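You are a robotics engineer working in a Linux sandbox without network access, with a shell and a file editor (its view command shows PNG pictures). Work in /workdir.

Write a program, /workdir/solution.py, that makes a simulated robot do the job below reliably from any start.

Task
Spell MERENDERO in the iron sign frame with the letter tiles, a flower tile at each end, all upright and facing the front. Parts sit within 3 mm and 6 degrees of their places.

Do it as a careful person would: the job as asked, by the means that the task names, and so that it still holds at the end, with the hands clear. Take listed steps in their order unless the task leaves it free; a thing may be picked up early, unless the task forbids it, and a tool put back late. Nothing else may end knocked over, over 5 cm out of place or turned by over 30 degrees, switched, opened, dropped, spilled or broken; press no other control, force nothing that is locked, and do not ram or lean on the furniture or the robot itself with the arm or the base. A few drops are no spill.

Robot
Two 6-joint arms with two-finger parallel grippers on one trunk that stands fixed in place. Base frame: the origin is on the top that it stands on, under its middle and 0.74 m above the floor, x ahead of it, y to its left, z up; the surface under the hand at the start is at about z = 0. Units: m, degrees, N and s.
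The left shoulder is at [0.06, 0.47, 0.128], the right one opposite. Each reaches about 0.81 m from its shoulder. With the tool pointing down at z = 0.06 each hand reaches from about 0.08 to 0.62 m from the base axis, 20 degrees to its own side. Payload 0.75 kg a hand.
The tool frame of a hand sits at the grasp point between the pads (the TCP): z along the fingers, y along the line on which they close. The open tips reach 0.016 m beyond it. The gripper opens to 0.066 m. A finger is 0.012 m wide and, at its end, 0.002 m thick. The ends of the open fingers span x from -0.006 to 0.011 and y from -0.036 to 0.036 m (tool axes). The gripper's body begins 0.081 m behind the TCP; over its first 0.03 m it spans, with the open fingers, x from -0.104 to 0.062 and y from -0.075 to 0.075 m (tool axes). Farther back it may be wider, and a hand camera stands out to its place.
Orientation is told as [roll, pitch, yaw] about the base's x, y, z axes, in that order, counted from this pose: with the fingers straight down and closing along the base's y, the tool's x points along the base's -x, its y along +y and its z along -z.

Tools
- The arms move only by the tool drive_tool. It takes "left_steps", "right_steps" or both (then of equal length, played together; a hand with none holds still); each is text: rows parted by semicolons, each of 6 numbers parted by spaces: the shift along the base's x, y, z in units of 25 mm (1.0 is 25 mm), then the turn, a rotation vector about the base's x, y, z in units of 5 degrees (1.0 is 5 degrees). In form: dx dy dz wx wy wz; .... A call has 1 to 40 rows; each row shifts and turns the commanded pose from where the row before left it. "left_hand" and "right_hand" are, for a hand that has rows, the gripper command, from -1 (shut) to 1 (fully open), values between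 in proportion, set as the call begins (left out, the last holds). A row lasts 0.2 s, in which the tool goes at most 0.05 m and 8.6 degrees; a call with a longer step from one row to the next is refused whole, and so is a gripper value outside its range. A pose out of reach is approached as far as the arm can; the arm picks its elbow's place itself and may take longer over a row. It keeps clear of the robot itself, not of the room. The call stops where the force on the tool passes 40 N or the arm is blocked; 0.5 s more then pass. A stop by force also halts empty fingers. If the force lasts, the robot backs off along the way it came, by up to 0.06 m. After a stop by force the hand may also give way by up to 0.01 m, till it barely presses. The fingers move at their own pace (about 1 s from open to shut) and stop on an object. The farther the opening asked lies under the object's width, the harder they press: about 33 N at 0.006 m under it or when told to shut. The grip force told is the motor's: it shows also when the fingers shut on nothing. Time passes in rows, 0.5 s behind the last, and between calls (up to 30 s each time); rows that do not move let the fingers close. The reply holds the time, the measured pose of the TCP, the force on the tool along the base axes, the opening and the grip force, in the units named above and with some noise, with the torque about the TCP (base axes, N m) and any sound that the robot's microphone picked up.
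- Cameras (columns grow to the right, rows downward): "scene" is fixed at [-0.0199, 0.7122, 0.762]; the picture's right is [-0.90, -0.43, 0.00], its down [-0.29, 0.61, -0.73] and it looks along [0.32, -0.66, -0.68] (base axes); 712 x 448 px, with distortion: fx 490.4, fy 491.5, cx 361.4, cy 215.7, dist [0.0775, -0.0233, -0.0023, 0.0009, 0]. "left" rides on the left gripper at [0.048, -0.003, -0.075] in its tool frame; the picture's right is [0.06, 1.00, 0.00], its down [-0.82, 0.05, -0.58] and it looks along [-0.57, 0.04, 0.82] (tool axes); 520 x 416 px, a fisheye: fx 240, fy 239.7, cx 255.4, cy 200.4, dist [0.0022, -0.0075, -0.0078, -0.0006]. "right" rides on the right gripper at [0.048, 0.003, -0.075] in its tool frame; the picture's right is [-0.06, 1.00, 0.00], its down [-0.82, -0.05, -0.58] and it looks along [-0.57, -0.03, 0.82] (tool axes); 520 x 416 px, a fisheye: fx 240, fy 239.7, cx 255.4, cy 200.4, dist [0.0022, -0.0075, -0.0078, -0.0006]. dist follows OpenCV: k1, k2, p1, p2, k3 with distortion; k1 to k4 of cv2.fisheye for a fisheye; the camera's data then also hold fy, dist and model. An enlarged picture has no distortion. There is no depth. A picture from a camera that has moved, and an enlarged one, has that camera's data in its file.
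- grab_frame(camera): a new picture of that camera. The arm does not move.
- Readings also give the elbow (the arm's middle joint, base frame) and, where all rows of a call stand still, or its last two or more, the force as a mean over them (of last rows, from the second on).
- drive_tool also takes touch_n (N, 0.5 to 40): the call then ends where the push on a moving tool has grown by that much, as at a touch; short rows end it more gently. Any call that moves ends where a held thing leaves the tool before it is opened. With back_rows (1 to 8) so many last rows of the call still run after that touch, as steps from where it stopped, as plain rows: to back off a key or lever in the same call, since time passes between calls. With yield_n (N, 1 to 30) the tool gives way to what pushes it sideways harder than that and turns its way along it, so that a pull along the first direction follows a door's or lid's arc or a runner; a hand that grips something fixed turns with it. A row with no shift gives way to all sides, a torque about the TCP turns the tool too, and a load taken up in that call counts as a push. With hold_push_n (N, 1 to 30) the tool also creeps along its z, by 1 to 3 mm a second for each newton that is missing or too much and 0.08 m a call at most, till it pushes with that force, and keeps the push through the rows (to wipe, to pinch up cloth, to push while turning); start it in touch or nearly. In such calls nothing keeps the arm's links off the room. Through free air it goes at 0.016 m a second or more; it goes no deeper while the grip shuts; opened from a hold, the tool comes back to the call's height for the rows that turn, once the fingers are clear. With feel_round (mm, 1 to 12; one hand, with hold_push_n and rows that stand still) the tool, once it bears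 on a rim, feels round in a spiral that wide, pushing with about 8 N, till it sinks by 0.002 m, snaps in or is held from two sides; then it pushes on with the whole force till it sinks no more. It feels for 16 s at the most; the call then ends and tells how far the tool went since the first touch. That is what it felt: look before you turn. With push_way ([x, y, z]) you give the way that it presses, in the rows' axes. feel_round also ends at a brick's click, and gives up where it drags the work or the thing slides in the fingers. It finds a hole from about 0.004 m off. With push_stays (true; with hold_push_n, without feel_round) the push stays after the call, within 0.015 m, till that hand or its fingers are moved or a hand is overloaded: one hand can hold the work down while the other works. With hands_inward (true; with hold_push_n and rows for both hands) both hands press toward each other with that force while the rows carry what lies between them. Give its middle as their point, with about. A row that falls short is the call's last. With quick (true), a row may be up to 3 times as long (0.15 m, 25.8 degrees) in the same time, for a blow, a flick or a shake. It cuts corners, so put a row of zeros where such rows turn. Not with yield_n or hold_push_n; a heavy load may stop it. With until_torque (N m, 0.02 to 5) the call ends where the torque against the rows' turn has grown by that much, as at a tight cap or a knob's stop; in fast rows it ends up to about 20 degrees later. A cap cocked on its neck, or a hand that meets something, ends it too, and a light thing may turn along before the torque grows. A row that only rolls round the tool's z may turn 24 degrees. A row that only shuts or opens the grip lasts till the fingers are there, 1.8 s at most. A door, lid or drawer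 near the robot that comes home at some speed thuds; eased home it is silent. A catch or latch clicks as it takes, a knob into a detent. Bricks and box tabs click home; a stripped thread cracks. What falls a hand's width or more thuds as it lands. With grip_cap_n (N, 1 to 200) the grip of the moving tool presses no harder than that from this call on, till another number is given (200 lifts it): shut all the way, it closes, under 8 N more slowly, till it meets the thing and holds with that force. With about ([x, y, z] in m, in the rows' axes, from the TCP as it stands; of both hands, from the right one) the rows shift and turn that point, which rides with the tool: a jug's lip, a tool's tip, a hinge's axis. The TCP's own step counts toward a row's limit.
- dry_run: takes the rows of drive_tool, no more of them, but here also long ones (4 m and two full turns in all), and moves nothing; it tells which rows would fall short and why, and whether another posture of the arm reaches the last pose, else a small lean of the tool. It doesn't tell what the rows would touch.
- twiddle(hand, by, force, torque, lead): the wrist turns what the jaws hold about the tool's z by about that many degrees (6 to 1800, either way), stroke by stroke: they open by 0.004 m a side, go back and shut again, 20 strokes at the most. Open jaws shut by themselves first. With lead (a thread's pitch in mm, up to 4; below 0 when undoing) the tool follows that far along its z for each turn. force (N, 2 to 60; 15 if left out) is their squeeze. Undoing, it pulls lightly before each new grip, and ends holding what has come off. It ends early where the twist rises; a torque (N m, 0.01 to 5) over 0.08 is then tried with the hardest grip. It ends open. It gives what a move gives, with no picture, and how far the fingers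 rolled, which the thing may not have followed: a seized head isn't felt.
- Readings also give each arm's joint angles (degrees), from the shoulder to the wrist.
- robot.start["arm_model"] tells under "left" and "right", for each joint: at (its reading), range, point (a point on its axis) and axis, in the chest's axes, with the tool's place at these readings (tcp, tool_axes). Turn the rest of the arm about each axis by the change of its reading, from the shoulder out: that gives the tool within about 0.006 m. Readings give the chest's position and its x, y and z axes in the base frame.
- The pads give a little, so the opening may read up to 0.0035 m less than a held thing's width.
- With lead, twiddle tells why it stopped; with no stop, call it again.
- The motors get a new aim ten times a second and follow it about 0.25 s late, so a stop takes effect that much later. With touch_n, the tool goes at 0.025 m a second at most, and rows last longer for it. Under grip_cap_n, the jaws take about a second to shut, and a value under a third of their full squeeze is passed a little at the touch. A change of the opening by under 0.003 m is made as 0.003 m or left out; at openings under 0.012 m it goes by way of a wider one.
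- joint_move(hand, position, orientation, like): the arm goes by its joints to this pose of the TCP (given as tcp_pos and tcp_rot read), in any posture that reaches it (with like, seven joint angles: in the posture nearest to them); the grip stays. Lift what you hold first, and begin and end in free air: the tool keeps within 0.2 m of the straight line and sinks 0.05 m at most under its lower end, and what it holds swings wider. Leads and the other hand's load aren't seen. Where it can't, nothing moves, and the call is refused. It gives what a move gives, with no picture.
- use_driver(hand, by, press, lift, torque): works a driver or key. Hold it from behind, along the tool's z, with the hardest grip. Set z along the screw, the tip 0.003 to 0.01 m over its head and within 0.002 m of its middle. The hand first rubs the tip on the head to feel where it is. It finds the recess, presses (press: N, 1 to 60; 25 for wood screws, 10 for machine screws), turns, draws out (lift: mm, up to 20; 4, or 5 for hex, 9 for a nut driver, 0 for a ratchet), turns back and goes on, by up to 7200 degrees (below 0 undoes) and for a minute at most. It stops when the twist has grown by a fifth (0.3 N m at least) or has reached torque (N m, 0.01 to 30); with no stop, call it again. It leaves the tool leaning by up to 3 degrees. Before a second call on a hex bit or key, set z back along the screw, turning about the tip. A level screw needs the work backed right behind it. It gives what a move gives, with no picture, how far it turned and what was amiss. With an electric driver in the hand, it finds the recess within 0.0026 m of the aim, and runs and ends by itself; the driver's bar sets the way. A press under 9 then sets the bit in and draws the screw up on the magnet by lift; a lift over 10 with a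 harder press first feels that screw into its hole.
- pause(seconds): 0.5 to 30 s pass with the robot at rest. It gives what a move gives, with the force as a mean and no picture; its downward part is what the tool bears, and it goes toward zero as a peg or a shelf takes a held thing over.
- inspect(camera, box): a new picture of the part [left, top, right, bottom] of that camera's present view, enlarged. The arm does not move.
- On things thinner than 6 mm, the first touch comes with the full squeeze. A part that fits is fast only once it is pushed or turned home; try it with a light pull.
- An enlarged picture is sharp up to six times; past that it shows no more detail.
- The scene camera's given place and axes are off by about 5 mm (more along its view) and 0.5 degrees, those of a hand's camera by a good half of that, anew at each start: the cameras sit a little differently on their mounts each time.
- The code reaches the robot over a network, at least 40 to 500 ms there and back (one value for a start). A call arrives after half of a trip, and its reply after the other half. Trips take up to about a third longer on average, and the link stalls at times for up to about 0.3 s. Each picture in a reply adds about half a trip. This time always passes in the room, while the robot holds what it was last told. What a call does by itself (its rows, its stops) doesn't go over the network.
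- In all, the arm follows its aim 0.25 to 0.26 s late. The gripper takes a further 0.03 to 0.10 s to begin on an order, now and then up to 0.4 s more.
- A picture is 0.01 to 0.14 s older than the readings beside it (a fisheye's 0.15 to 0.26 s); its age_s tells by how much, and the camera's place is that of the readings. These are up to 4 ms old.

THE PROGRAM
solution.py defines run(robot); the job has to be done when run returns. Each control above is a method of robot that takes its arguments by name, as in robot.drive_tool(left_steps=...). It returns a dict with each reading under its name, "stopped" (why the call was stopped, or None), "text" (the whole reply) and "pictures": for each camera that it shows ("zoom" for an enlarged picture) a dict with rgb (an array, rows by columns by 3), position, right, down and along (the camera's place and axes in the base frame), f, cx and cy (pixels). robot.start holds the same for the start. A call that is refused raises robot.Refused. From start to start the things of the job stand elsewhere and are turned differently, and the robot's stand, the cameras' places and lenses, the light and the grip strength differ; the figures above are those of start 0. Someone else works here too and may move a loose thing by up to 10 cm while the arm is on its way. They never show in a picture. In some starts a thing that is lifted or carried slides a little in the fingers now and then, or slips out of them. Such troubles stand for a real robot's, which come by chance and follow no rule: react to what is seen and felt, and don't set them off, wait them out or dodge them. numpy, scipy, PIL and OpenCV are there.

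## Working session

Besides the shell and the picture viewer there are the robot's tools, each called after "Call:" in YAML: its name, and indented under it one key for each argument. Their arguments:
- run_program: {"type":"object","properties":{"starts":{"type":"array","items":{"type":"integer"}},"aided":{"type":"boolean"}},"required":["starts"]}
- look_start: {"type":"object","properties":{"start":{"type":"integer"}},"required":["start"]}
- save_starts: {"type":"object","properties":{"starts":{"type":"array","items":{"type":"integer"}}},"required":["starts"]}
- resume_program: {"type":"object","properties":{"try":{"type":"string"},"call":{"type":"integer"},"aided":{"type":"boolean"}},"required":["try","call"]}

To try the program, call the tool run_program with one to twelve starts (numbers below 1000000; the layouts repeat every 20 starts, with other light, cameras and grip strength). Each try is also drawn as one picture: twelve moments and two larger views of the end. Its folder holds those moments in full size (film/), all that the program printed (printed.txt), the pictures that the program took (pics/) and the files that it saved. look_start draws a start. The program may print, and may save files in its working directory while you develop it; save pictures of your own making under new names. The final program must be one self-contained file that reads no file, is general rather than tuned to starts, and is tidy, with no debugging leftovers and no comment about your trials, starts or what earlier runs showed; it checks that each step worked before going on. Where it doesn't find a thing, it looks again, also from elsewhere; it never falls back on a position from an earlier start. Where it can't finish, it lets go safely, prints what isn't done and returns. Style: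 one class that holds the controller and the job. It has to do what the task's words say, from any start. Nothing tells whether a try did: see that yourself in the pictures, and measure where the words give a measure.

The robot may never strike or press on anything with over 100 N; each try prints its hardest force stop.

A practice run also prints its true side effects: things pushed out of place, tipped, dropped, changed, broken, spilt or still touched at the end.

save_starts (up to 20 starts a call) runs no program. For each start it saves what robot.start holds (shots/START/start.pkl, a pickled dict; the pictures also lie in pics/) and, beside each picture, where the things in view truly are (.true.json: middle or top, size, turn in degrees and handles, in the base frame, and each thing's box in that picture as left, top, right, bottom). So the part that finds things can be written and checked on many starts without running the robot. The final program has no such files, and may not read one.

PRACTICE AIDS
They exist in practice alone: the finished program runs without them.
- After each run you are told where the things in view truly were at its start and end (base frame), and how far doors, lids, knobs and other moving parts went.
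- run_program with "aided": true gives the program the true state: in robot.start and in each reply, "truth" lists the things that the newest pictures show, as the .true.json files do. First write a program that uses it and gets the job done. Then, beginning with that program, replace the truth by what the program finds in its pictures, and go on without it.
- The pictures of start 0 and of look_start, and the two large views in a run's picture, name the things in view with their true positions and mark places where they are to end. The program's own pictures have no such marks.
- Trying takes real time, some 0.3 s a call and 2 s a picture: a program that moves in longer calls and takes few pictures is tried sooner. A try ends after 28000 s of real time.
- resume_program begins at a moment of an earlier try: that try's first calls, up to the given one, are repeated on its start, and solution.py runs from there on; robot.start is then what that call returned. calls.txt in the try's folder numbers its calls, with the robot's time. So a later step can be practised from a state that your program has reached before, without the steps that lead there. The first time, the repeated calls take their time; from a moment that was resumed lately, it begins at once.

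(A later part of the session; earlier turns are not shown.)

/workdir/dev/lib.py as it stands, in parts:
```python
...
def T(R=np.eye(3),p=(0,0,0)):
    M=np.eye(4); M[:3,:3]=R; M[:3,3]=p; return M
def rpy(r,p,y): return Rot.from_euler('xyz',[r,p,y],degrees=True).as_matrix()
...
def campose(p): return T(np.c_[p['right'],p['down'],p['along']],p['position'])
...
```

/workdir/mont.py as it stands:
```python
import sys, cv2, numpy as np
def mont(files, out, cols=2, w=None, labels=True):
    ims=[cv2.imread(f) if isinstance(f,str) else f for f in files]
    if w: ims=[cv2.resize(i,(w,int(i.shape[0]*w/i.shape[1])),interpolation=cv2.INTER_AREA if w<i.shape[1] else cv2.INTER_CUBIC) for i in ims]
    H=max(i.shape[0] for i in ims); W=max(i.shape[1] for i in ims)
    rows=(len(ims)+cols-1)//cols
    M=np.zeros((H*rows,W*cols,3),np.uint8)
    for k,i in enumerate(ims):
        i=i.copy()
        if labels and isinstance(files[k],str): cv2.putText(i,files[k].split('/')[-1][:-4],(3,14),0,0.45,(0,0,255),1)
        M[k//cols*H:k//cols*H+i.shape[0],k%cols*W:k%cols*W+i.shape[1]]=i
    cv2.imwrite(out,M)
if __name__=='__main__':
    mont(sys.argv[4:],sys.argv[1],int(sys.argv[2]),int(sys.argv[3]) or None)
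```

```bash
cd /workdir && head -18 runs/005_start5/printed.txt | sed 's/ 0.0,//' | cut -c1-260; python3 -c "
import pickle
for n,k,r in pickle.load(open('runs/005_start5/log.pkl','rb'))[:16]:
    if n=='drive_tool': print([ (a,b) for a,b in r.items() if a in('stopped',) or not (a.startswith('left_') or a.startswith('right_') or a in ('text','truth','pictures','clock','chest position','chest axes'))])
"; cd runs/005_start5/pics; python3 ../../../mont.py ../../../pics/c.png 3 0 *zoom.png
```

```text
right cmd [ 0.3  -0.45  0.25] err mm [ 0.6 -0.3  6.7] deg [0.8 0.2 0.2] F [9.4, 1.9, 4.7] q [4.1, -21.9, 106.6, 0.8, 95.5, 3.9] 
left cmd [0.3874 0.2105 0.15  ] err mm [-2.  -1.1  4. ] deg [0.1 1.5 0.2] F [-2.0, 2.0, 1.1] q [38.3, 13.1, 87.1, 0.8, 81.1, -83.6] 
left cmd [0.3874 0.2105 0.035 ] err mm [-0.9 -0.8  5.9] deg [0.1 1.3 0.2] F [1.9, -1.8, 5.1] q [38.3, 20.3, 99.3, 0.7, 61.5, -83.9] 
left cmd [0.3874 0.2105 0.15  ] err mm [-3.7  2.  -8.6] deg [ 1.2  2.8 -0. ] F [-0.4, -0.2, -7.8] q [38.1, 14.1, 88.2, 0.7, 80.7, -84.0] 
left cmd [0.4043 0.1055 0.15  ] err mm [-4.3 11.  -1.1] deg [ 1.9  0.5 10.5] F [-10.3, 11.2, -3.8] q [46.4, 28.9, 63.7, -0.8, 89.1, -175.1] 
left cmd [0.4043 0.1055 0.04  ] err mm [-1.   8.2  5.5] deg [ 1.3  0.  10.2] F [1.5, -3.2, 4.4] q [46.4, 33.6, 75.9, -0.8, 71.6, -175.2] 
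left cmd [0.4043 0.1055 0.15  ] err mm [ -2.7   9.5 -13.6] deg [ 3.   1.3 10.4] F [-0.6, 0.3, -7.5] q [46.4, 30.7, 63.1, -0.8, 89.3, -175.2] 
left cmd [0.345  0.1426 0.15  ] err mm [ 55.3 -28.3 -13.3] deg [ 3.5 -0.9 80. ] F [2.3, -1.8, -6.2] q [46.7, 30.7, 63.1, -1.0, 89.4, -175.2] 
left cmd [0.2856 0.1797 0.15  ] err mm [113.8 -66.5 -12.9] deg [  2.5  -4.3 169.8] F [3.5, -3.6, -6.2] q [46.9, 30.6, 63.1, -1.0, 89.5, -175.3] 
left cmd [0.2856 0.1797 0.04  ] err mm [114.2 -66.5   2.7] deg [  0.3  -2.3 169.8] F [2.6, -2.9, 5.1] q [46.8, 33.4, 76.7, -1.1, 71.0, -175.1] 
left cmd [0.2856 0.1797 0.12  ] err mm [112.4 -64.9 -16. ] deg [  2.6  -4.5 169.9] F [-0.3, -0.1, -7.7] q [46.9, 31.1, 68.6, -1.1, 83.5, -175.1] 
left cmd [0.3121 0.1278 0.1   ] err mm [ 85.1 -15.2   6.7] deg [   1.3    3.6 -100.4] F [-3.7, 3.8, -6.8] q [47.2, 31.1, 68.2, -1.3, 83.8, -175.1] 
left cmd [0.21  0.325 0.15 ] err mm [ 88.1 -18.4  20.3] deg [   0.7    2.5 -101. ] F [8.5, -5.8, 0.9] q [35.3, -10.8, 113.0, -1.2, 79.7, -155.5] 
left cmd [0.21  0.325 0.11 ] err mm [ 86.6 -17.6  26. ] deg [   0.8    2.1 -100.5] F [2.0, -0.8, 5.6] q [35.3, -9.6, 118.7, -1.2, 72.5, -154.9] 
left cmd [0.21  0.325 0.075] err mm [ 86.9 -17.9  25.6] deg [   0.8    2.1 -100.5] F [2.0, -1.8, 6.8] q [35.4, -6.7, 123.0, -1.3, 65.3, -154.6] 
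left cmd [0.1231 0.3429 0.0494] err mm [ 89.2 -16.5  22.6] deg [   0.8    2.4 -100.9] F [7.7, -6.3, 0.8] q [44.2, -18.2, 140.4, -1.1, 59.9, -146.2] 
left cmd [0.1208 0.3415 0.0524] err mm [ 88.1 -16.7  21.7] deg [   0.8    2.3 -100.9] F [6.8, -5.8, -2.5] q [45.1, -18.8, 140.5, -1.1, 60.2, -145.3] 
clock: 39.5
[('stopped', None), ("right joints allow a turn about the tool's z of", [170.0, -170.0])]
[('stopped', None), ("left joints allow a turn about the tool's z of", [90.0, -250.0])]
[('stopped', None), ("left joints allow a turn about the tool's z of", [90.0, -260.0])]
[('stopped', None), ("left joints allow a turn about the tool's z of", [90.0, -260.0])]
[('stopped', None), ('left hand out of reach, approached as far as the arm can', 'row 18 (row 18: joint 6 at its end (1 is at the shoulder); short by 0.003 m and 4.0 degrees)'), ("left joints allow a turn about the tool's z of", [0.0, -350.0])]
[('stopped', None), ("left joints allow a turn about the tool's z of", [0.0, -350.0])]
[('stopped', None), ("left joints allow a turn about the tool's z of", [0.0, -350.0])]
[('stopped', None), ('left hand out of reach, approached as far as the arm can', 'row 1 (row 1: joint 6 at its end (1 is at the shoulder); short by 0.006 m and 6.0 degrees)'), ("left joints allow a turn about the tool's z of", [0.0, -350.0])]
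[('stopped', None), ('left hand out of reach, approached as far as the arm can', 'row 1 (row 1: joint 6 at its end (1 is at the shoulder); short by 0.004 m and 6.0 degrees)'), ("left joints allow a turn about the tool's z of", [0.0, -350.0])]
[('stopped', None), ("left joints allow a turn about the tool's z of", [0.0, -350.0])]
```

View /workdir/pics/c.png

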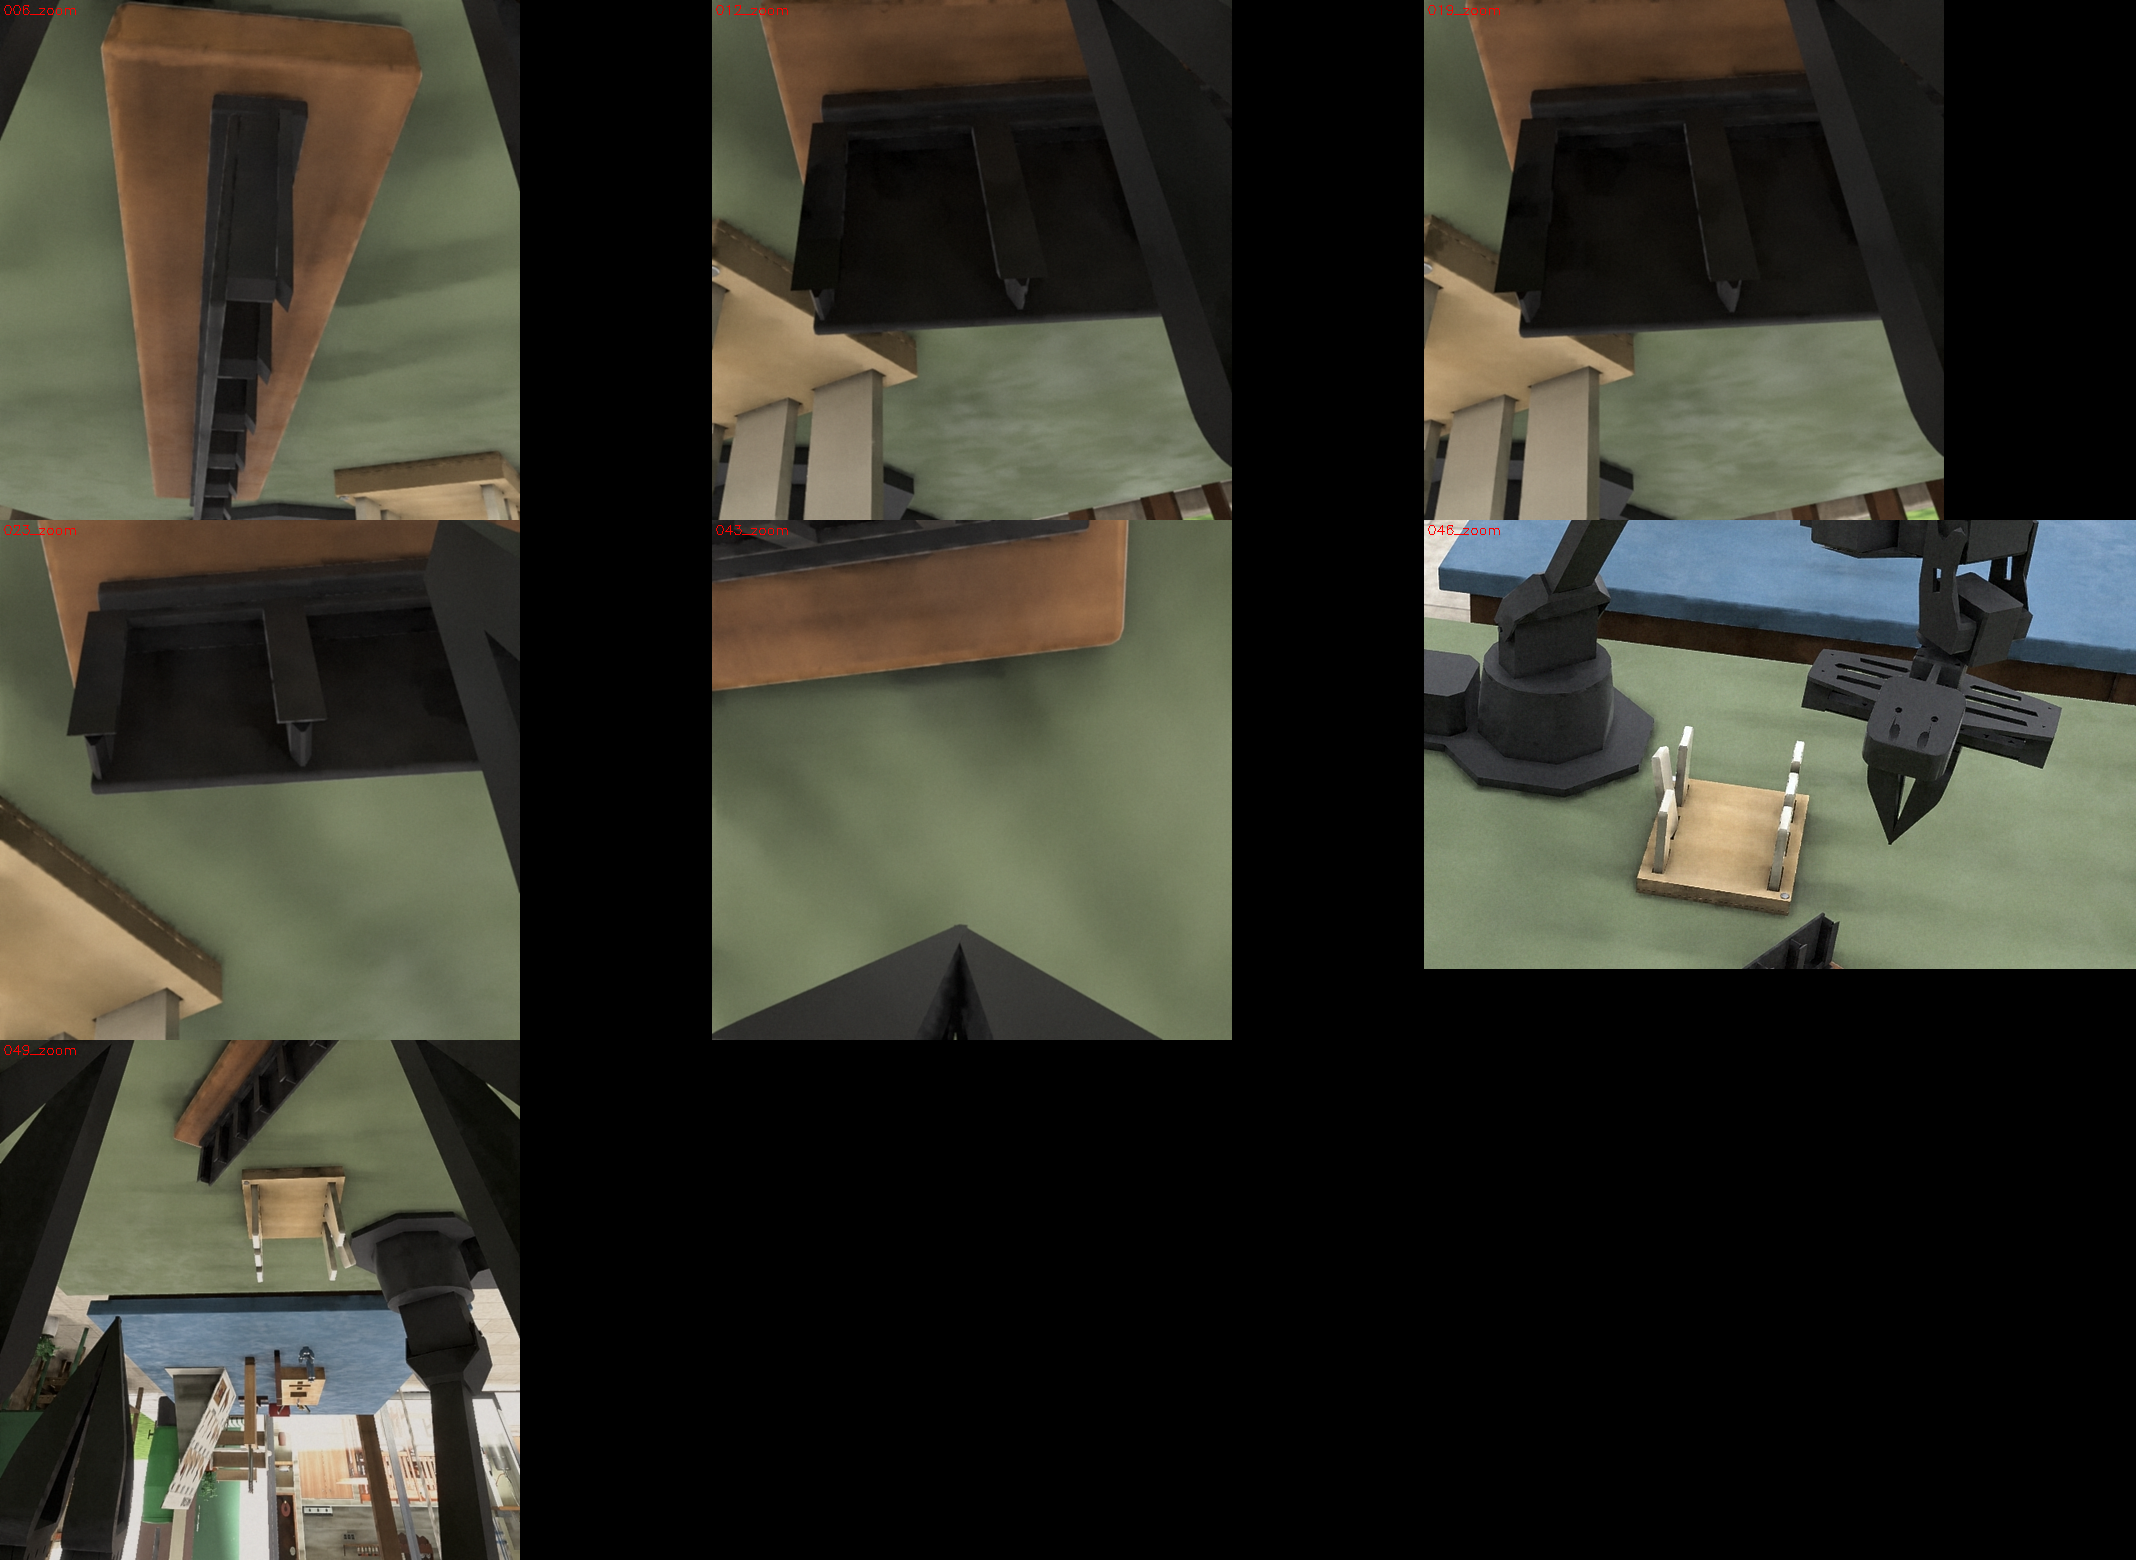

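```bash
cd /workdir && cat > dev/fit.py <<'E'
import numpy as np, cv2, pickle
from scipy.spatial import ConvexHull
from scipy.ndimage import map_coordinates
from lib import *
def project(cam,P):
    x,y,z=P.T
    m=cam.get('model'); f=cam['f']; fy=cam.get('fy',f)
    if m=='fisheye':
        r=np.hypot(x,y)+1e-12; th=np.arctan2(r,z); k=cam['dist']; t2=th*th
        s=th*(1+t2*(k[0]+t2*(k[1]+t2*(k[2]+t2*k[3]))))/r
        u,v=x*s,y*s
    else:
        z=np.maximum(z,1e-4); u,v=x/z,y/z
        if m=='radial':
            k1,k2,p1,p2,k3=cam['dist']; r2=np.minimum(u*u+v*v,2); g=1+r2*(k1+r2*(k2+r2*k3))
            u,v=u*g+2*p1*u*v+p2*(r2+2*u*u),v*g+p1*(r2+2*v*v)+2*p2*u*v
    return np.c_[cam['cx']+f*u,cam['cy']+fy*v]
def topo(V):
    h=ConvexHull(V); E=[]
    for a in range(len(h.simplices)):
        for k,b in enumerate(h.neighbors[a]):
            if b>a and h.equations[a,:3]@h.equations[b,:3]<0.9999:
                i,j=np.delete(h.simplices[a],k); E.append((i,j))
    eq=np.unique(h.equations.round(7),axis=0)
    return E,eq
def box(x0,x1,y0,y1,z0,z1): return np.array([[x,y,z] for x in(x0,x1) for y in(y0,y1) for z in(z0,z1)],float)
def prismx(x0,x1,yz): return np.array([[x,y,z] for x in(x0,x1) for y,z in yz],float)
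def prismy(y0,y1,xz): return np.array([[x,y,z] for y in(y0,y1) for x,z in xz],float)
def cast(planes,o,D):
    best=np.full(len(D),np.inf); idx=np.full(len(D),-1); nrm=np.zeros((len(D),3))
    for b,eq in enumerate(planes):
        den=D@eq[:,:3].T; num=-(eq[:,:3]@o+eq[:,3])
        with np.errstate(divide='ignore',invalid='ignore'): t=num/den
        ti=np.where(den<0,t,-np.inf); t0=ti.max(1); t1=np.where(den>0,t,np.inf).min(1)
        hit=(t0<t1)&(t0>0)&(t0<best)
        best[hit]=t0[hit]; idx[hit]=b; nrm[hit]=eq[ti.argmax(1)[hit],:3]
    return best,idx,nrm
def frame_bodies(g):
    B=[]
    c=g['bev']; L,W,H=0.234,0.04,g['hb']
    B.append(('base',np.vstack([box(-L+c,L-c,-W,W,0,H-c),box(-L,L,-W+c,W-c,0,H-c),box(-L+c,L-c,-W+c,W-c,H-c,H)[1::2]])))
    B.append(('iron',box(-g['sl'],g['sl'],g['sy0'],g['sy1'],H,g['sz'])))
    B.append(('iron',prismx(-g['bl'],g['bl'],[(g['by0'],H),(g['by1'],H),(g['by1'],g['bz']-.001),(g['by1']-.001,g['bz']),(g['by0']+.001,g['bz']),(g['by0'],g['bz']-.001)])))
    B.append(('iron',box(-g['bl'],g['bl'],g['fy0'],g['fy1'],H,g['lz'])))
    for i in range(12):
        x=(i-5.5)*g['p']; t=g['rt']/2; w=g['fw']/2
        B.append(('iron',prismy(g['fy1'],g['by0'],[(x-t,H),(x+t,H),(x+t,g['rz0']),(x,g['rz1']),(x-t,g['rz0'])])))
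        B.append(('iron',prismx(x-w,x+w,[(g['fy0'],g['lz']),(g['fy1'],g['lz']),(g['fy1'],g['fz0']),(g['fy0'],g['fz1'])])))
    return B
G0=dict(bev=0.0015,hb=0.016,sl=0.2215,sy0=-0.011,sy1=0.011,sz=0.022,bl=0.2215,by0=0.005,by1=0.008,bz=0.072,fy0=-0.008,fy1=-0.005,lz=0.027,p=0.04,rt=0.003,rz0=0.066,rz1=0.070,fw=0.009,fz0=0.066,fz1=0.072)
def samples(B,cam,C,step=6,side=2.0):
    """C camera pose in the model frame; returns body,i,j,t and side info"""
    tp=[topo(V) for m,V in B]; planes=[t[1] for t in tp]; o=C[:3,3]
    S=[]
    for b,(m,V) in enumerate(B):
        for i,j in tp[b][0]:
            Ln=np.linalg.norm(V[i]-V[j]); dist=max(0.08,min(np.linalg.norm(V[i]-o),np.linalg.norm(V[j]-o),np.linalg.norm((V[i]+V[j])/2-o)))
            n=int(Ln/dist*cam['f']/step)
            for t in (np.arange(n)+0.5)/max(n,1): S.append((b,i,j,t))
    off=np.cumsum([0]+[len(V) for m,V in B]); S=np.array(S); b=S[:,0].astype(int); I=off[b]+S[:,1].astype(int); J=off[b]+S[:,2].astype(int); t=S[:,3:4]
    A=np.vstack([V for m,V in B]); P=A[I]*(1-t)+A[J]*t; e=A[J]-A[I]
    uv=project(cam,(P-o)@C[:3,:3]); h,w=cam['rgb'].shape[:2]
    k=(uv[:,0]>4)&(uv[:,0]<w-4)&(uv[:,1]>4)&(uv[:,1]<h-4)&(((P-o)@C[:3,2])>0.01)
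    I,J,t,P,e=I[k],J[k],t[k],P[k],e[k]
    D=P-o; d=np.linalg.norm(D,axis=1); D/=d[:,None]; N=np.cross(D,e); N/=np.linalg.norm(N,axis=1)[:,None]
    vis=cast(planes,o,D)[0]>d-3e-4
    I,J,t,D,N,d=I[vis],J[vis],t[vis],D[vis],N[vis],d[vis]
    a=cast(planes,o,D+N*side/cam['f']); c=cast(planes,o,D-N*side/cam['f'])
    mats=np.array([m for m,V in B]+['table'])
    keep=(mats[a[1]]!=mats[c[1]])|((a[2]*c[2]).sum(1)<0.95)|(np.abs(np.nan_to_num(a[0]-c[0],posinf=1,neginf=1))>0.01)
    return I[keep],J[keep],t[keep],N[keep],mats[a[1]][keep],mats[c[1]][keep]
def overlay(B,cam,C,scale=2,gain=1.0,step=3):
    I,J,t,N,ma,mb=samples(B,cam,C,step); A=np.vstack([V for m,V in B]); P=A[I]*(1-t)+A[J]*t
    uv=project(cam,(P-C[:3,3])@C[:3,:3])
    im=(255*(cam['rgb'][:,:,::-1]/255.)**(1/gain)).astype(np.uint8)
    im=cv2.resize(im,None,fx=scale,fy=scale,interpolation=cv2.INTER_CUBIC)
    for p,a,b in zip(uv,ma,mb):
        x,y=((p+0.5)*scale-0.5).round().astype(int); im[y,x]=(0,255,255) if a!=b else (255,0,255)
    return im
def thing_pose(t,z=0): return T(rpy(0,0,t['yaw']),[t['centre'][0],t['centre'][1],z])
def pics(run):
    out=[]; last=None
    for n,k,r in pickle.load(open(run+'/log.pkl','rb')):
        if 'left_tcp_pos' in r: last=r
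        if 'truth' in r and r['truth']: tr=r['truth']
        for c,p in r['pictures'].items():
            out.append(dict(p,name=c,src=k.get('camera',c),read=last,truth=locals().get('tr')))
    return out
E
cat > dev/t1.py <<'E'
from fit import *
import sys; sys.path.insert(0,'..')
from mont import mont
B=frame_bodies(G0)
ims=[]
for run,sel in(('../runs/004_start7',[0,3,5]),('../runs/005_start5',[0,1,3])):
    P=pics(run); fr=[t for t in P[0]['truth'] if 'frame' in t['name']][0]; F=thing_pose(fr)
    Z=[p for p in P if p['name']=='zoom']
    for i in sel:
        p=Z[i]; ims.append(overlay(B,p,np.linalg.inv(F)@campose(p),1,1.5,2))
mont(ims,'../pics/a.png',3)
E
cd dev && python3 t1.py
```

```text
/workdir/dev/fit.py:70: RuntimeWarning: invalid value encountered in subtract
  keep=(mats[a[1]]!=mats[c[1]])|((a[2]*c[2]).sum(1)<0.95)|(np.abs(np.nan_to_num(a[0]-c[0],posinf=1,neginf=1))>0.01)
```

View /workdir/pics/a.png

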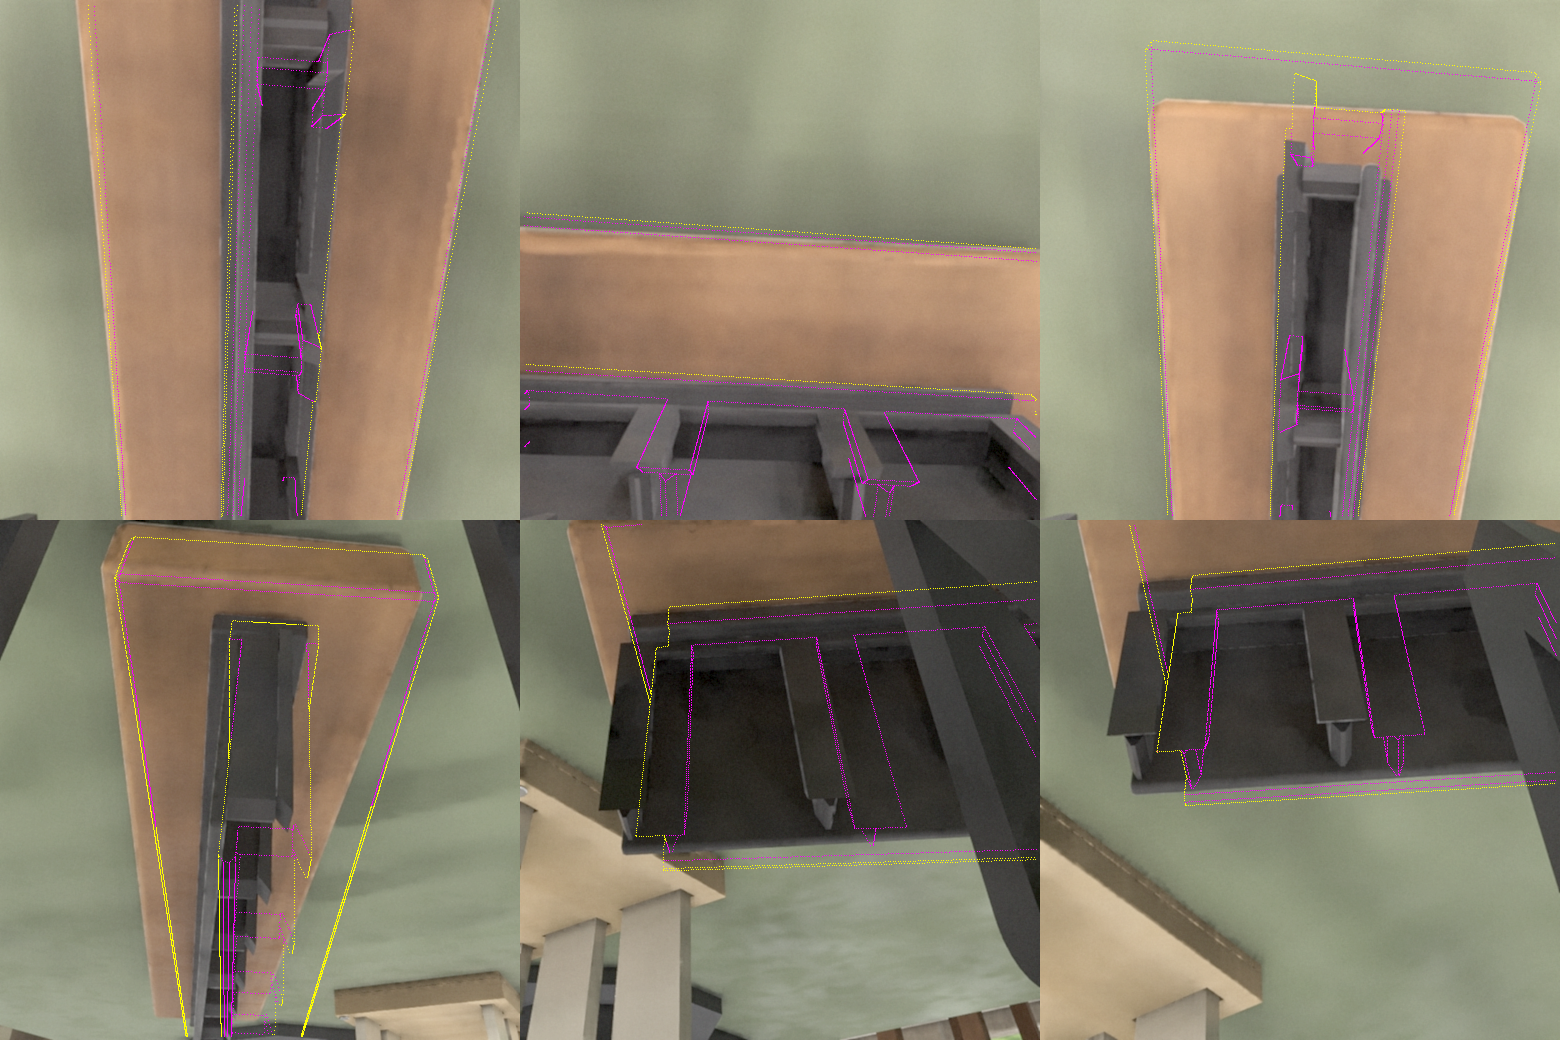

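```bash
cd /workdir/dev && cat > t2.py <<'E'
from fit import *
import json
np.set_printoptions(linewidth=200,suppress=True,precision=3)
def tf(M,P): return P@M[:3,:3].T+M[:3,3]
for s in range(0,20):
    d=pickle.load(open(f'../shots/{s}/start.pkl','rb'))
    th=json.load(open(f'../shots/{s}/pics/000_scene.true.json'))['things']
    out=[]
    for c in ['scene','left','right'][:1+2*(s in(1,4,7,8,15,16))]:
        cam=d['pictures'][c]; C=np.linalg.inv(campose(cam)); im=cam['rgb'].astype(float)
        fr=[t for t in th if 'frame' in t['name']][0]; F=thing_pose(fr)
        xs=np.linspace(-.2,.2,30)
        tl=np.array([t['centre'] for t in th if 'tile' in t['name']])
        def col(P):
            uv=project(cam,tf(C,P)).round().astype(int); k=(uv[:,0]>0)&(uv[:,0]<im.shape[1])&(uv[:,1]>0)&(uv[:,1]<im.shape[0])
            return im[uv[k,1],uv[k,0]]
        sy=np.sign((np.linalg.inv(F)@np.r_[cam['position'],1])[1])
        tab=col(tf(F,np.c_[xs,xs*0+0.1*sy,xs*0])); base=col(tf(F,np.c_[xs,xs*0+0.028*sy,xs*0+0.016])); iron=col(tf(F,np.c_[xs,xs*0,xs*0+0.04]))
        rack=col(np.vstack([[[*tl[tl[:,1]*g>0].mean(0)[:2]+[0.0,y],0.016] for y in(-.03,0,.03)] for g in(1,-1)])); tile=col(tl+[0,0,0.02])
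        def f(c):
            if not len(c): return '-'*20
            m=np.median(c,0); l=np.log(m+8); return '%3d %5.2f %5.2f |'%(m.mean(),l[0]-l[1],l[1]-l[2])
        print(s,c[0],f(tab),f(base),f(rack),f(tile),f(iron))
E
python3 t2.py
```

```text
0 s  57  0.01  0.04 |  63  0.27  0.36 | 128  0.19  0.37 | 131  0.08  0.11 |  51  0.01  0.04 |
1 s 122 -0.05  0.32 |  71  0.33  0.37 | 160  0.20  0.38 | 176  0.06  0.14 |  54  0.13  0.15 |
1 l 159 -0.08  0.28 | 115  0.29  0.35 | 213  0.11  0.32 | 207 -0.00  0.18 |  37  0.01  0.09 |
1 r 154 -0.08  0.25 |  64 -0.01  0.06 | 182  0.15  0.31 | 137  0.13  0.29 |  61  0.01  0.08 |
2 s  91 -0.10  0.23 |  76  0.30  0.29 | 131  0.17  0.30 | 139  0.08  0.12 |  27  0.01  0.00 |
3 s 125 -0.10  0.24 | 111  0.28  0.31 | 196  0.01  0.14 | 196  0.02  0.12 |  18  0.04  0.10 |
4 s 121 -0.11  0.23 |  97  0.28  0.30 | 170  0.08  0.24 | 190  0.01  0.10 |  36  0.02  0.00 |
4 l 130 -0.04  0.22 |  76  0.34  0.33 | 180  0.14  0.30 | 219  0.03  0.02 |  47  0.06  0.05 |
4 r 133 -0.10  0.22 |  67  0.26  0.27 | 174  0.13  0.29 | 133 -0.07  0.22 |  37 -0.02  0.09 |
5 s  92 -0.09  0.22 |  54  0.27  0.34 | 100  0.17  0.29 | 112  0.11  0.24 |  19  0.02  0.00 |
6 s 105 -0.06  0.31 |  74  0.32  0.35 | 156  0.07  0.18 | 163  0.08  0.17 |  56  0.07  0.06 |
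7 s 103 -0.03  0.29 |  84  0.36  0.38 | 145  0.20  0.31 | 170  0.11  0.16 |  39  0.10  0.09 |
7 l 123 -0.04  0.26 |  80  0.31  0.27 | 173  0.21  0.30 | 197  0.07  0.07 |  55  0.24  0.06 |
7 r 121 -0.03  0.26 | 103  0.35  0.36 | 178  0.18  0.32 | 138  0.12  0.27 |  18  0.07  0.06 |
8 s 116 -0.08  0.20 |  76  0.31  0.28 | 153  0.16  0.26 | 198  0.05  0.07 |  46  0.06  0.00 |
8 l 144 -0.08  0.19 | 114  0.28  0.27 | 196  0.14  0.26 | 197  0.04  0.12 |  57  0.02 -0.03 |
8 r 133 -0.08  0.22 | 112  0.29  0.30 | 172  0.14  0.27 | 118  0.03  0.23 |  29  0.01  0.00 |
9 s 141 -0.12  0.21 | 106  0.26  0.32 | 208  0.03  0.17 | 217  0.00  0.10 |  31 -0.04  0.00 |
10 s 111 -0.06  0.27 |  79  0.34  0.41 | 163  0.08  0.17 | 167  0.08  0.16 |  33  0.07  0.08 |
11 s 105 -0.07  0.28 |  87  0.33  0.35 | 152  0.05  0.18 | 157  0.07  0.16 |  15  0.08  0.00 |
12 s  98 -0.05  0.27 |  23  0.23  0.20 | 126  0.20  0.33 | 106 -0.03  0.24 |  38  0.05  0.09 |
13 s 106 -0.05  0.27 |  66  0.33  0.34 | 142  0.18  0.32 | 176  0.09  0.14 |  35  0.06  0.10 |
14 s 122 -0.09  0.23 | 101  0.32  0.30 | 167  0.13  0.24 | 196  0.04  0.12 |  42  0.03  0.04 |
15 s 117 -0.10  0.18 |  95  0.28  0.26 | 177  0.07  0.12 | 184  0.03  0.08 |  33  0.00 -0.01 |
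15 l 163 -0.09  0.18 | 108  0.16  0.25 | 202  0.13  0.23 | 169 -0.09  0.17 |  50  0.08  0.02 |
15 r 135 -0.10  0.17 |  90  0.29  0.23 | 171  0.11  0.22 | 152  0.06  0.09 |  23 -0.02 -0.05 |
16 s 117 -0.07  0.26 |  78  0.31  0.34 | 163  0.16  0.30 | 190  0.06  0.13 |  45  0.07  0.08 |
16 l 133 -0.06  0.25 | 106  0.31  0.33 | 185  0.14  0.29 | 168  0.13  0.20 |  31  0.08  0.04 |
16 r 139 -0.06  0.26 |  82  0.31  0.32 | 191  0.15  0.31 | 177  0.08  0.17 |  34  0.03  0.07 |
17 s 119 -0.13  0.23 |  79  0.28  0.36 | 173  0.05  0.17 | 191  0.00  0.10 |  37  0.00  0.02 |
18 s  89 -0.08  0.31 |  52  0.24  0.27 | 123  0.18  0.36 | 144  0.09  0.17 |  30  0.02  0.16 |
19 s 115 -0.05  0.29 |  80  0.37  0.44 | 179  0.11  0.23 | 185  0.08  0.17 |  35  0.09  0.06 |
```

```bash
cd /workdir/dev && cat >> fit.py <<'E'
np.seterr(all='ignore')
def tf(M,P): return P@M[:3,:3].T+M[:3,3]
MATS={'table':(0,0,0,.25,.035,.045),'base':(-.2,.39,.07,.3,.06,.08),'rack':(.25,.24,.07,.3,.04,.06),'tile':(.4,.12,-.14,.25,.045,.06),'iron':(-1.1,.11,-.2,.42,.09,.09)}
def feats(rgb,blur=0.7):
    l=np.log(cv2.GaussianBlur(rgb.astype(np.float32),(0,0),blur)+8)
    return np.dstack([l.mean(2),l[...,0]-l[...,1],l[...,1]-l[...,2]])
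def table_col(F):
    f=F.reshape(-1,3)[::7]; k=(f[:,1]<0.0)&(f[:,1]>-.2)&(f[:,2]>.12)&(f[:,2]<.4)&(f[:,0]>4)
    return np.median(f[k],0)
def post(F,t0):
    G=F-t0; L=np.array([-.5*(((G-np.array(m[:3],np.float32))/np.array(m[3:],np.float32))**2).sum(2)-np.log(np.prod(m[3:])) for m in MATS.values()]+[np.zeros(G.shape[:2])])
    L=np.exp(L-L.max(0)); return dict(zip(MATS,(L/L.sum(0)).astype(np.float32)))
def delta(C,x,piv):
    R=ex(x[3:]); return T(R,piv-R@piv+x[:3])@C
def finger_mask(cam):
    m=np.zeros(cam['rgb'].shape[:2],np.uint8)
    if cam.get('model')=='fisheye':
        cv2.circle(m,(255,200),256,1,-1); m[375:]=0
        cv2.fillPoly(m,[np.array([[0,180],[60,185],[188,140],[188,190],[140,345],[100,416],[0,416]]),np.array([[520,180],[450,185],[322,146],[322,190],[375,345],[400,416],[520,416]])],0)
    else: m[:]=1
    return m
def coarse(B,cam,C,piv,sig,mask,rng=np.random.default_rng(0)):
    F=feats(cam['rgb']); pr=post(F,cam.get('t0',None) if 't0' in cam else table_col(F)); names=list(pr)
    I,J,t,N,ma,mb=samples(B,cam,C,5,5); A=np.vstack([V for m,V in B]); P=A[I]*(1-t)+A[J]*t
    k=ma!=mb; P,N,ma,mb=P[k],N[k],ma[k],mb[k]; d=np.linalg.norm(P-C[:3,3],axis=1)[:,None]
    Q=np.vstack([P+N*d*3/cam['f'],P-N*d*3/cam['f']]); lab=np.array([names.index(m) for m in np.r_[ma,mb]])
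    mu=np.zeros(6); S=np.diag(sig**2)
    for bl in(6,5,4,3,2,1.5,1):
        M=np.array([np.where(mask>0,cv2.GaussianBlur(pr[n],(0,0),bl),0.4) for n in names]); h,w=mask.shape
        X=rng.multivariate_normal(mu,S,250); sc=[]
        for x in X:
            uv=project(cam,tf(np.linalg.inv(delta(C,x,piv)),Q)).round().astype(int); ok=(uv[:,0]>=0)&(uv[:,0]<w)&(uv[:,1]>=0)&(uv[:,1]<h)
            sc.append(np.where(ok,M[lab,uv[:,1].clip(0,h-1),uv[:,0].clip(0,w-1)],0.4).mean()-0.002*((x/sig)**2).sum())
        e=X[np.argsort(sc)[-25:]]; mu=e.mean(0); S=1.5*np.cov(e.T)+np.diag(sig**2)*0.003
    return delta(C,mu,piv),max(sc)
def match(B,cam,C,R,mask,step=5,inner=True):
    I,J,t,N,ma,mb=samples(B,cam,C,step,2.5); A=np.vstack([V for m,V in B]); P=A[I]*(1-t)+A[J]*t; Ci=np.linalg.inv(C)
    uv=project(cam,tf(Ci,P)); e=project(cam,tf(Ci,P+(A[J]-A[I])/np.linalg.norm(A[J]-A[I],axis=1)[:,None]*1e-4))-uv; e/=np.linalg.norm(e,axis=1)[:,None]
    n=np.c_[-e[:,1],e[:,0]]; n*=np.sign(((project(cam,tf(Ci,P+N*1e-4))-uv)*n).sum(1))[:,None]
    im=cv2.GaussianBlur(cam['rgb'].astype(np.float32),(0,0),0.6)
    o=np.arange(-R-1,R+1.01,0.5); prof=0
    for a in(-1.5,0,1.5):
        g=(uv[:,None]+n[:,None]*o[None,:,None]+e[:,None]*a).astype(np.float32); prof=prof+cv2.remap(im,g[...,0],g[...,1],cv2.INTER_LINEAR,borderMode=cv2.BORDER_REPLICATE)/3
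    gr=(prof[:,2:]-prof[:,:-2]); o=o[1:-1]
    resp=np.linalg.norm(gr,axis=2)
    tb=((ma=='base')&(mb=='table'))*1.-((mb=='base')&(ma=='table')); 
    tb+=((ma=='rack')&(mb=='table'))*1.-((mb=='rack')&(ma=='table'))
    resp=np.where(tb[:,None]!=0,(gr[...,0]-gr[...,1])*tb[:,None]*2,resp)
    dk=(mb=='iron')*1.-(ma=='iron'); resp=np.where(dk[:,None]!=0,gr.mean(2)*dk[:,None],resp)
    k=(resp*np.exp(-.5*(o/R)**2))[:,1:-1].argmax(1)+1; r=np.arange(len(k)); a,b,c=resp[r,k-1],resp[r,k],resp[r,k+1]
    off=o[k]+0.25*(a-c)/(a-2*b+c-1e-6)
    ok=(b>=a)&(b>=c)&(b>4)&(mask[uv[:,1].astype(int),uv[:,0].astype(int)]>0)
    if not inner: ok&=ma!=mb
    ok&=~((ma==mb)&(ma=='base'))
    return dict(I=I[ok],J=J[ok],t=t[ok],n=n[ok],q=(uv+n*off[:,None])[ok],w=np.where(ma!=mb,1,0.7)[ok],ma=ma[ok],mb=mb[ok])
def resid(A,cam,C,m):
    P=A[m['I']]*(1-m['t'])+A[m['J']]*m['t']
    return ((project(cam,tf(np.linalg.inv(C),P))-m['q'])*m['n']).sum(1)
def bundle(build,g,free,views,Rs,psig=np.array([.02]*3+[.1]*3),inner=True,verbose=True):
    """views: list of dict(C, cams=[(cam,mask)])"""
    for R in Rs:
        B=build(g); A=np.vstack([V for m,V in B]); dA=[]
        for k in free:
            g2=dict(g); g2[k]+=1e-5; dA.append((np.vstack([V for m,V in build(g2)])-A)/1e-5)
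        ms=[[match(B,cam,v['C'],R*(1 if cam.get('model') else 2),mk,inner=inner and R<4 and not cam.get('model')) for cam,mk in v['cams']] for v in views]
        nf=len(free); 
        for it in range(3):
            A=np.vstack([V for m,V in build(g)])
            H=np.zeros((nf+6*len(views),)*2); b=np.zeros(len(H)); H[:nf,:nf]+=np.eye(nf)/0.001**2
            for i,(v,mm) in enumerate(zip(views,ms)):
                ix=np.r_[np.arange(nf),nf+6*i+np.arange(6)]; piv=v['C'][:3,3]; v['rms']=[]
                H[ix[nf:],ix[nf:]]+=1/psig**2*10
                for (cam,mk),m in zip(v['cams'],mm):
                    r=resid(A,cam,v['C'],m)
                    Jm=np.array([(resid(A+d*1e-5,cam,v['C'],m)-r)/1e-5 for d in dA]+[(resid(A,cam,delta(v['C'],np.eye(6)[k]*1e-5,piv),m)-r)/1e-5 for k in range(6)]).T
                    s=max(0.3,R/4)*(1 if cam.get('model') else 2); w=m['w']/(1+(r/s)**2)**2/s**2
                    H[np.ix_(ix,ix)]+=Jm.T@(Jm*w[:,None]); b[ix]+=Jm.T@(w*r); v['rms'].append((len(r),round(float(np.median(np.abs(r))),2)))
            x=-np.linalg.solve(H,b)
            for k,dx in zip(free,x): g[k]+=dx
            for i,v in enumerate(views): v['C']=delta(v['C'],x[nf+6*i:nf+6*i+6],v['C'][:3,3])
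        if verbose and free: print(R,{k:round(g[k]*1e3,2) for k in free})
    return np.linalg.inv(H)
E
cat > t3.py <<'E'
from fit import *
import sys; sys.path.insert(0,'..')
from mont import mont
np.set_printoptions(linewidth=200,suppress=True,precision=1)
g=dict(G0); B=frame_bodies(g); views=[]
for run in('../runs/004_start7','../runs/005_start5'):
    P=pics(run); fr=[t for t in P[0]['truth'] if 'frame' in t['name']][0]; F=thing_pose(fr)
    for i,p in enumerate(P):
        if p['name']!='left' or p['read']['left_gripper_width']<0.06: continue
        C0=np.linalg.inv(F)@campose(p)
        if abs(C0[1,3])>0.16 or abs(C0[0,3])>0.25+0.1*('005' in run): continue
        cams=[(p,finger_mask(p))]
        if i+1<len(P) and P[i+1]['name']=='zoom': cams.append((P[i+1],finger_mask(P[i+1])))
        C,sc=coarse(B,p,C0,C0[:3,3],np.array([.005]*3+[.03]*3),cams[0][1])
        views.append(dict(C=C,C0=C0,cams=cams,F=F,sc=sc,run=run))
bundle(frame_bodies,g,[],views,[6,4])
free=[k for k in g if k not in('fz1','bev')]
bundle(frame_bodies,g,['hb','sl','sy0','sy1','sz','bz','by1'],views,[4,4])
bundle(frame_bodies,g,free,views,[3,3,3,2,2,2,1.5,1.5])
for v in views:
    D=np.linalg.inv(v['C0'])@v['C']; print(round(v['sc'],2),v['rms'],(v['C0'][:3,3]*1e3),D[:3,3]*1e3,np.degrees(rv(D[:3,:3])))
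pickle.dump((g,views),open('geo.pkl','wb'))
B=frame_bodies(g)
mont([overlay(B,v['cams'][1][0],v['C'],1,1.5,4) for v in views if len(v['cams'])>1][:10][::1][:3]+[overlay(B,v['cams'][1][0],v['C'],1,1.5,4) for v in views if len(v['cams'])>1][5:8],'../pics/a.png',3)
E
time python3 t3.py
```

```text
4 {'hb': np.float64(17.36), 'sl': np.float64(221.98), 'sy0': np.float64(-11.11), 'sy1': np.float64(11.22), 'sz': np.float64(22.26), 'bz': np.float64(71.49), 'by1': np.float64(7.96)}
4 {'hb': np.float64(18.18), 'sl': np.float64(222.34), 'sy0': np.float64(-11.16), 'sy1': np.float64(11.34), 'sz': np.float64(21.66), 'bz': np.float64(71.47), 'by1': np.float64(7.91)}
3 {'hb': np.float64(18.64), 'sl': np.float64(222.57), 'sy0': np.float64(-11.08), 'sy1': np.float64(11.5), 'sz': np.float64(21.75), 'bl': np.float64(221.89), 'by0': np.float64(5.34), 'by1': np.float64(8.17), 'bz': np.float64(71.43), 'fy0': np.float64(-7.74), 'fy1': np.float64(-4.9), 'lz': np.float64(27.26), 'p': np.float64(40.0), 'rt': np.float64(3.16), 'rz0': np.float64(66.22), 'rz1': np.float64(70.21), 'fw': np.float64(9.17), 'fz0': np.float64(66.06)}
3 {'hb': np.float64(19.0), 'sl': np.float64(222.84), 'sy0': np.float64(-11.02), 'sy1': np.float64(11.71), 'sz': np.float64(21.22), 'bl': np.float64(222.07), 'by0': np.float64(5.69), 'by1': np.float64(8.35), 'bz': np.float64(71.31), 'fy0': np.float64(-7.51), 'fy1': np.float64(-4.77), 'lz': np.float64(27.09), 'p': np.float64(40.01), 'rt': np.float64(3.15), 'rz0': np.float64(66.53), 'rz1': np.float64(70.29), 'fw': np.float64(9.28), 'fz0': np.float64(66.15)}
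3 {'hb': np.float64(19.28), 'sl': np.float64(223.19), 'sy0': np.float64(-10.95), 'sy1': np.float64(11.79), 'sz': np.float64(19.99), 'bl': np.float64(222.23), 'by0': np.float64(5.96), 'by1': np.float64(8.42), 'bz': np.float64(71.28), 'fy0': np.float64(-7.39), 'fy1': np.float64(-4.65), 'lz': np.float64(27.13), 'p': np.float64(40.02), 'rt': np.float64(3.0), 'rz0': np.float64(66.85), 'rz1': np.float64(70.38), 'fw': np.float64(9.29), 'fz0': np.float64(65.98)}
2 {'hb': np.float64(19.39), 'sl': np.float64(223.32), 'sy0': np.float64(-10.94), 'sy1': np.float64(11.83), 'sz': np.float64(19.49), 'bl': np.float64(222.24), 'by0': np.float64(5.98), 'by1': np.float64(8.38), 'bz': np.float64(71.25), 'fy0': np.float64(-7.39), 'fy1': np.float64(-4.6), 'lz': np.float64(27.08), 'p': np.float64(40.03), 'rt': np.float64(2.94), 'rz0': np.float64(66.94), 'rz1': np.float64(70.52), 'fw': np.float64(9.28), 'fz0': np.float64(65.6)}
2 {'hb': np.float64(19.42), 'sl': np.float64(223.28), 'sy0': np.float64(-10.95), 'sy1': np.float64(11.86), 'sz': np.float64(19.46), 'bl': np.float64(222.25), 'by0': np.float64(6.0), 'by1': np.float64(8.36), 'bz': np.float64(71.17), 'fy0': np.float64(-7.42), 'fy1': np.float64(-4.58), 'lz': np.float64(27.05), 'p': np.float64(40.04), 'rt': np.float64(2.89), 'rz0': np.float64(66.93), 'rz1': np.float64(70.58), 'fw': np.float64(9.26), 'fz0': np.float64(65.34)}
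2 {'hb': np.float64(19.35), 'sl': np.float64(223.33), 'sy0': np.float64(-10.96), 'sy1': np.float64(11.88), 'sz': np.float64(19.38), 'bl': np.float64(222.29), 'by0': np.float64(6.06), 'by1': np.float64(8.39), 'bz': np.float64(70.95), 'fy0': np.float64(-7.42), 'fy1': np.float64(-4.54), 'lz': np.float64(26.89), 'p': np.float64(40.04), 'rt': np.float64(2.9), 'rz0': np.float64(66.85), 'rz1': np.float64(70.45), 'fw': np.float64(9.21), 'fz0': np.float64(65.13)}
1.5 {'hb': np.float64(19.38), 'sl': np.float64(223.3), 'sy0': np.float64(-10.97), 'sy1': np.float64(11.89), 'sz': np.float64(19.39), 'bl': np.float64(222.32), 'by0': np.float64(6.11), 'by1': np.float64(8.44), 'bz': np.float64(70.9), 'fy0': np.float64(-7.42), 'fy1': np.float64(-4.52), 'lz': np.float64(26.86), 'p': np.float64(40.05), 'rt': np.float64(2.92), 'rz0': np.float64(66.93), 'rz1': np.float64(70.44), 'fw': np.float64(9.19), 'fz0': np.float64(65.11)}
1.5 {'hb': np.float64(19.34), 'sl': np.float64(223.25), 'sy0': np.float64(-10.99), 'sy1': np.float64(11.91), 'sz': np.float64(19.36), 'bl': np.float64(222.35), 'by0': np.float64(6.14), 'by1': np.float64(8.46), 'bz': np.float64(70.79), 'fy0': np.float64(-7.45), 'fy1': np.float64(-4.52), 'lz': np.float64(26.82), 'p': np.float64(40.06), 'rt': np.float64(2.94), 'rz0': np.float64(66.84), 'rz1': np.float64(70.32), 'fw': np.float64(9.18), 'fz0': np.float64(65.04)}
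0.81 [(350, 0.15)] [-217.8   27.4  295.1] [5.3 0.8 3. ] [ 1.7 -0.4  1.7]
0.77 [(87, 0.14)] [-113.     0.9  273.2] [10.1  1.5  6.3] [-1.4 -2.3  0.9]
0.78 [(73, 0.58), (539, 0.43)] [-110.9    1.5  197.8] [1.3 3.8 0.3] [-1.1 -0.8  0.9]
0.79 [(121, 0.17), (257, 0.12)] [-114.5   39.9  194.1] [-12.5  -3.2   0.8] [-2.2  2.6  3.7]
0.75 [(88, 0.24), (588, 0.21)] [-110.4  -38.9  187.3] [-4.7  2.1  0.4] [-1.6  0.5  1.9]
0.75 [(170, 0.16)] [-34.2   0.6 192.5] [ 0.7 -2.   3.6] [-2.5 -0.8  1.3]
0.63 [(366, 0.16)] [-76.7 -50.  187.5] [3.3 6.7 0.9] [1.9 0.5 2. ]
0.65 [(308, 0.21), (576, 0.55)] [-155.9  -49.5  187.4] [5.5 7.2 4.5] [ 2.9 -0.   1.4]
0.64 [(189, 0.12), (87, 0.14)] [-156.3  -98.9  187.8] [ -0.3 -22.3 -19.1] [-7.1  0.7  1.5]
0.79 [(554, 0.16), (633, 0.49)] [-210.9   -3.7  196.1] [ 2.  -5.7 -2. ] [ 0.8 -0.8  1. ]
0.78 [(404, 0.17)] [-132.    -1.2  194.1] [1.5 2.3 3.3] [ 1.  -0.9  0.9]
0.7 [(209, 0.19)] [240.9  66.4 296.1] [ 17.7 -21.1  -2.6] [-2.7 -3.8 -4.6]
0.67 [(653, 0.52), (2196, 0.36)] [327.    2.1 114.6] [-3.4  1.9  0. ] [-2.2  2.3 -2.2]
0.54 [(107, 0.43), (507, 0.36)] [ 199.7 -112.9  118.9] [ 0.3  2.1 -4.6] [ 1.   3.4 -1. ]
0.55 [(106, 0.19), (470, 0.32)] [ 197.2 -110.5  116. ] [ 0.9  1.9 -4.2] [ 0.9  3.4 -1. ]
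0.66 [(213, 0.15), (630, 0.48)] [ 193.9 -110.9  178.6] [ 0.4  6.8 -2.3] [ 2.   3.4 -0.5]
real	0m17.685s
user	0m19.371s
sys	0m0.236s
```

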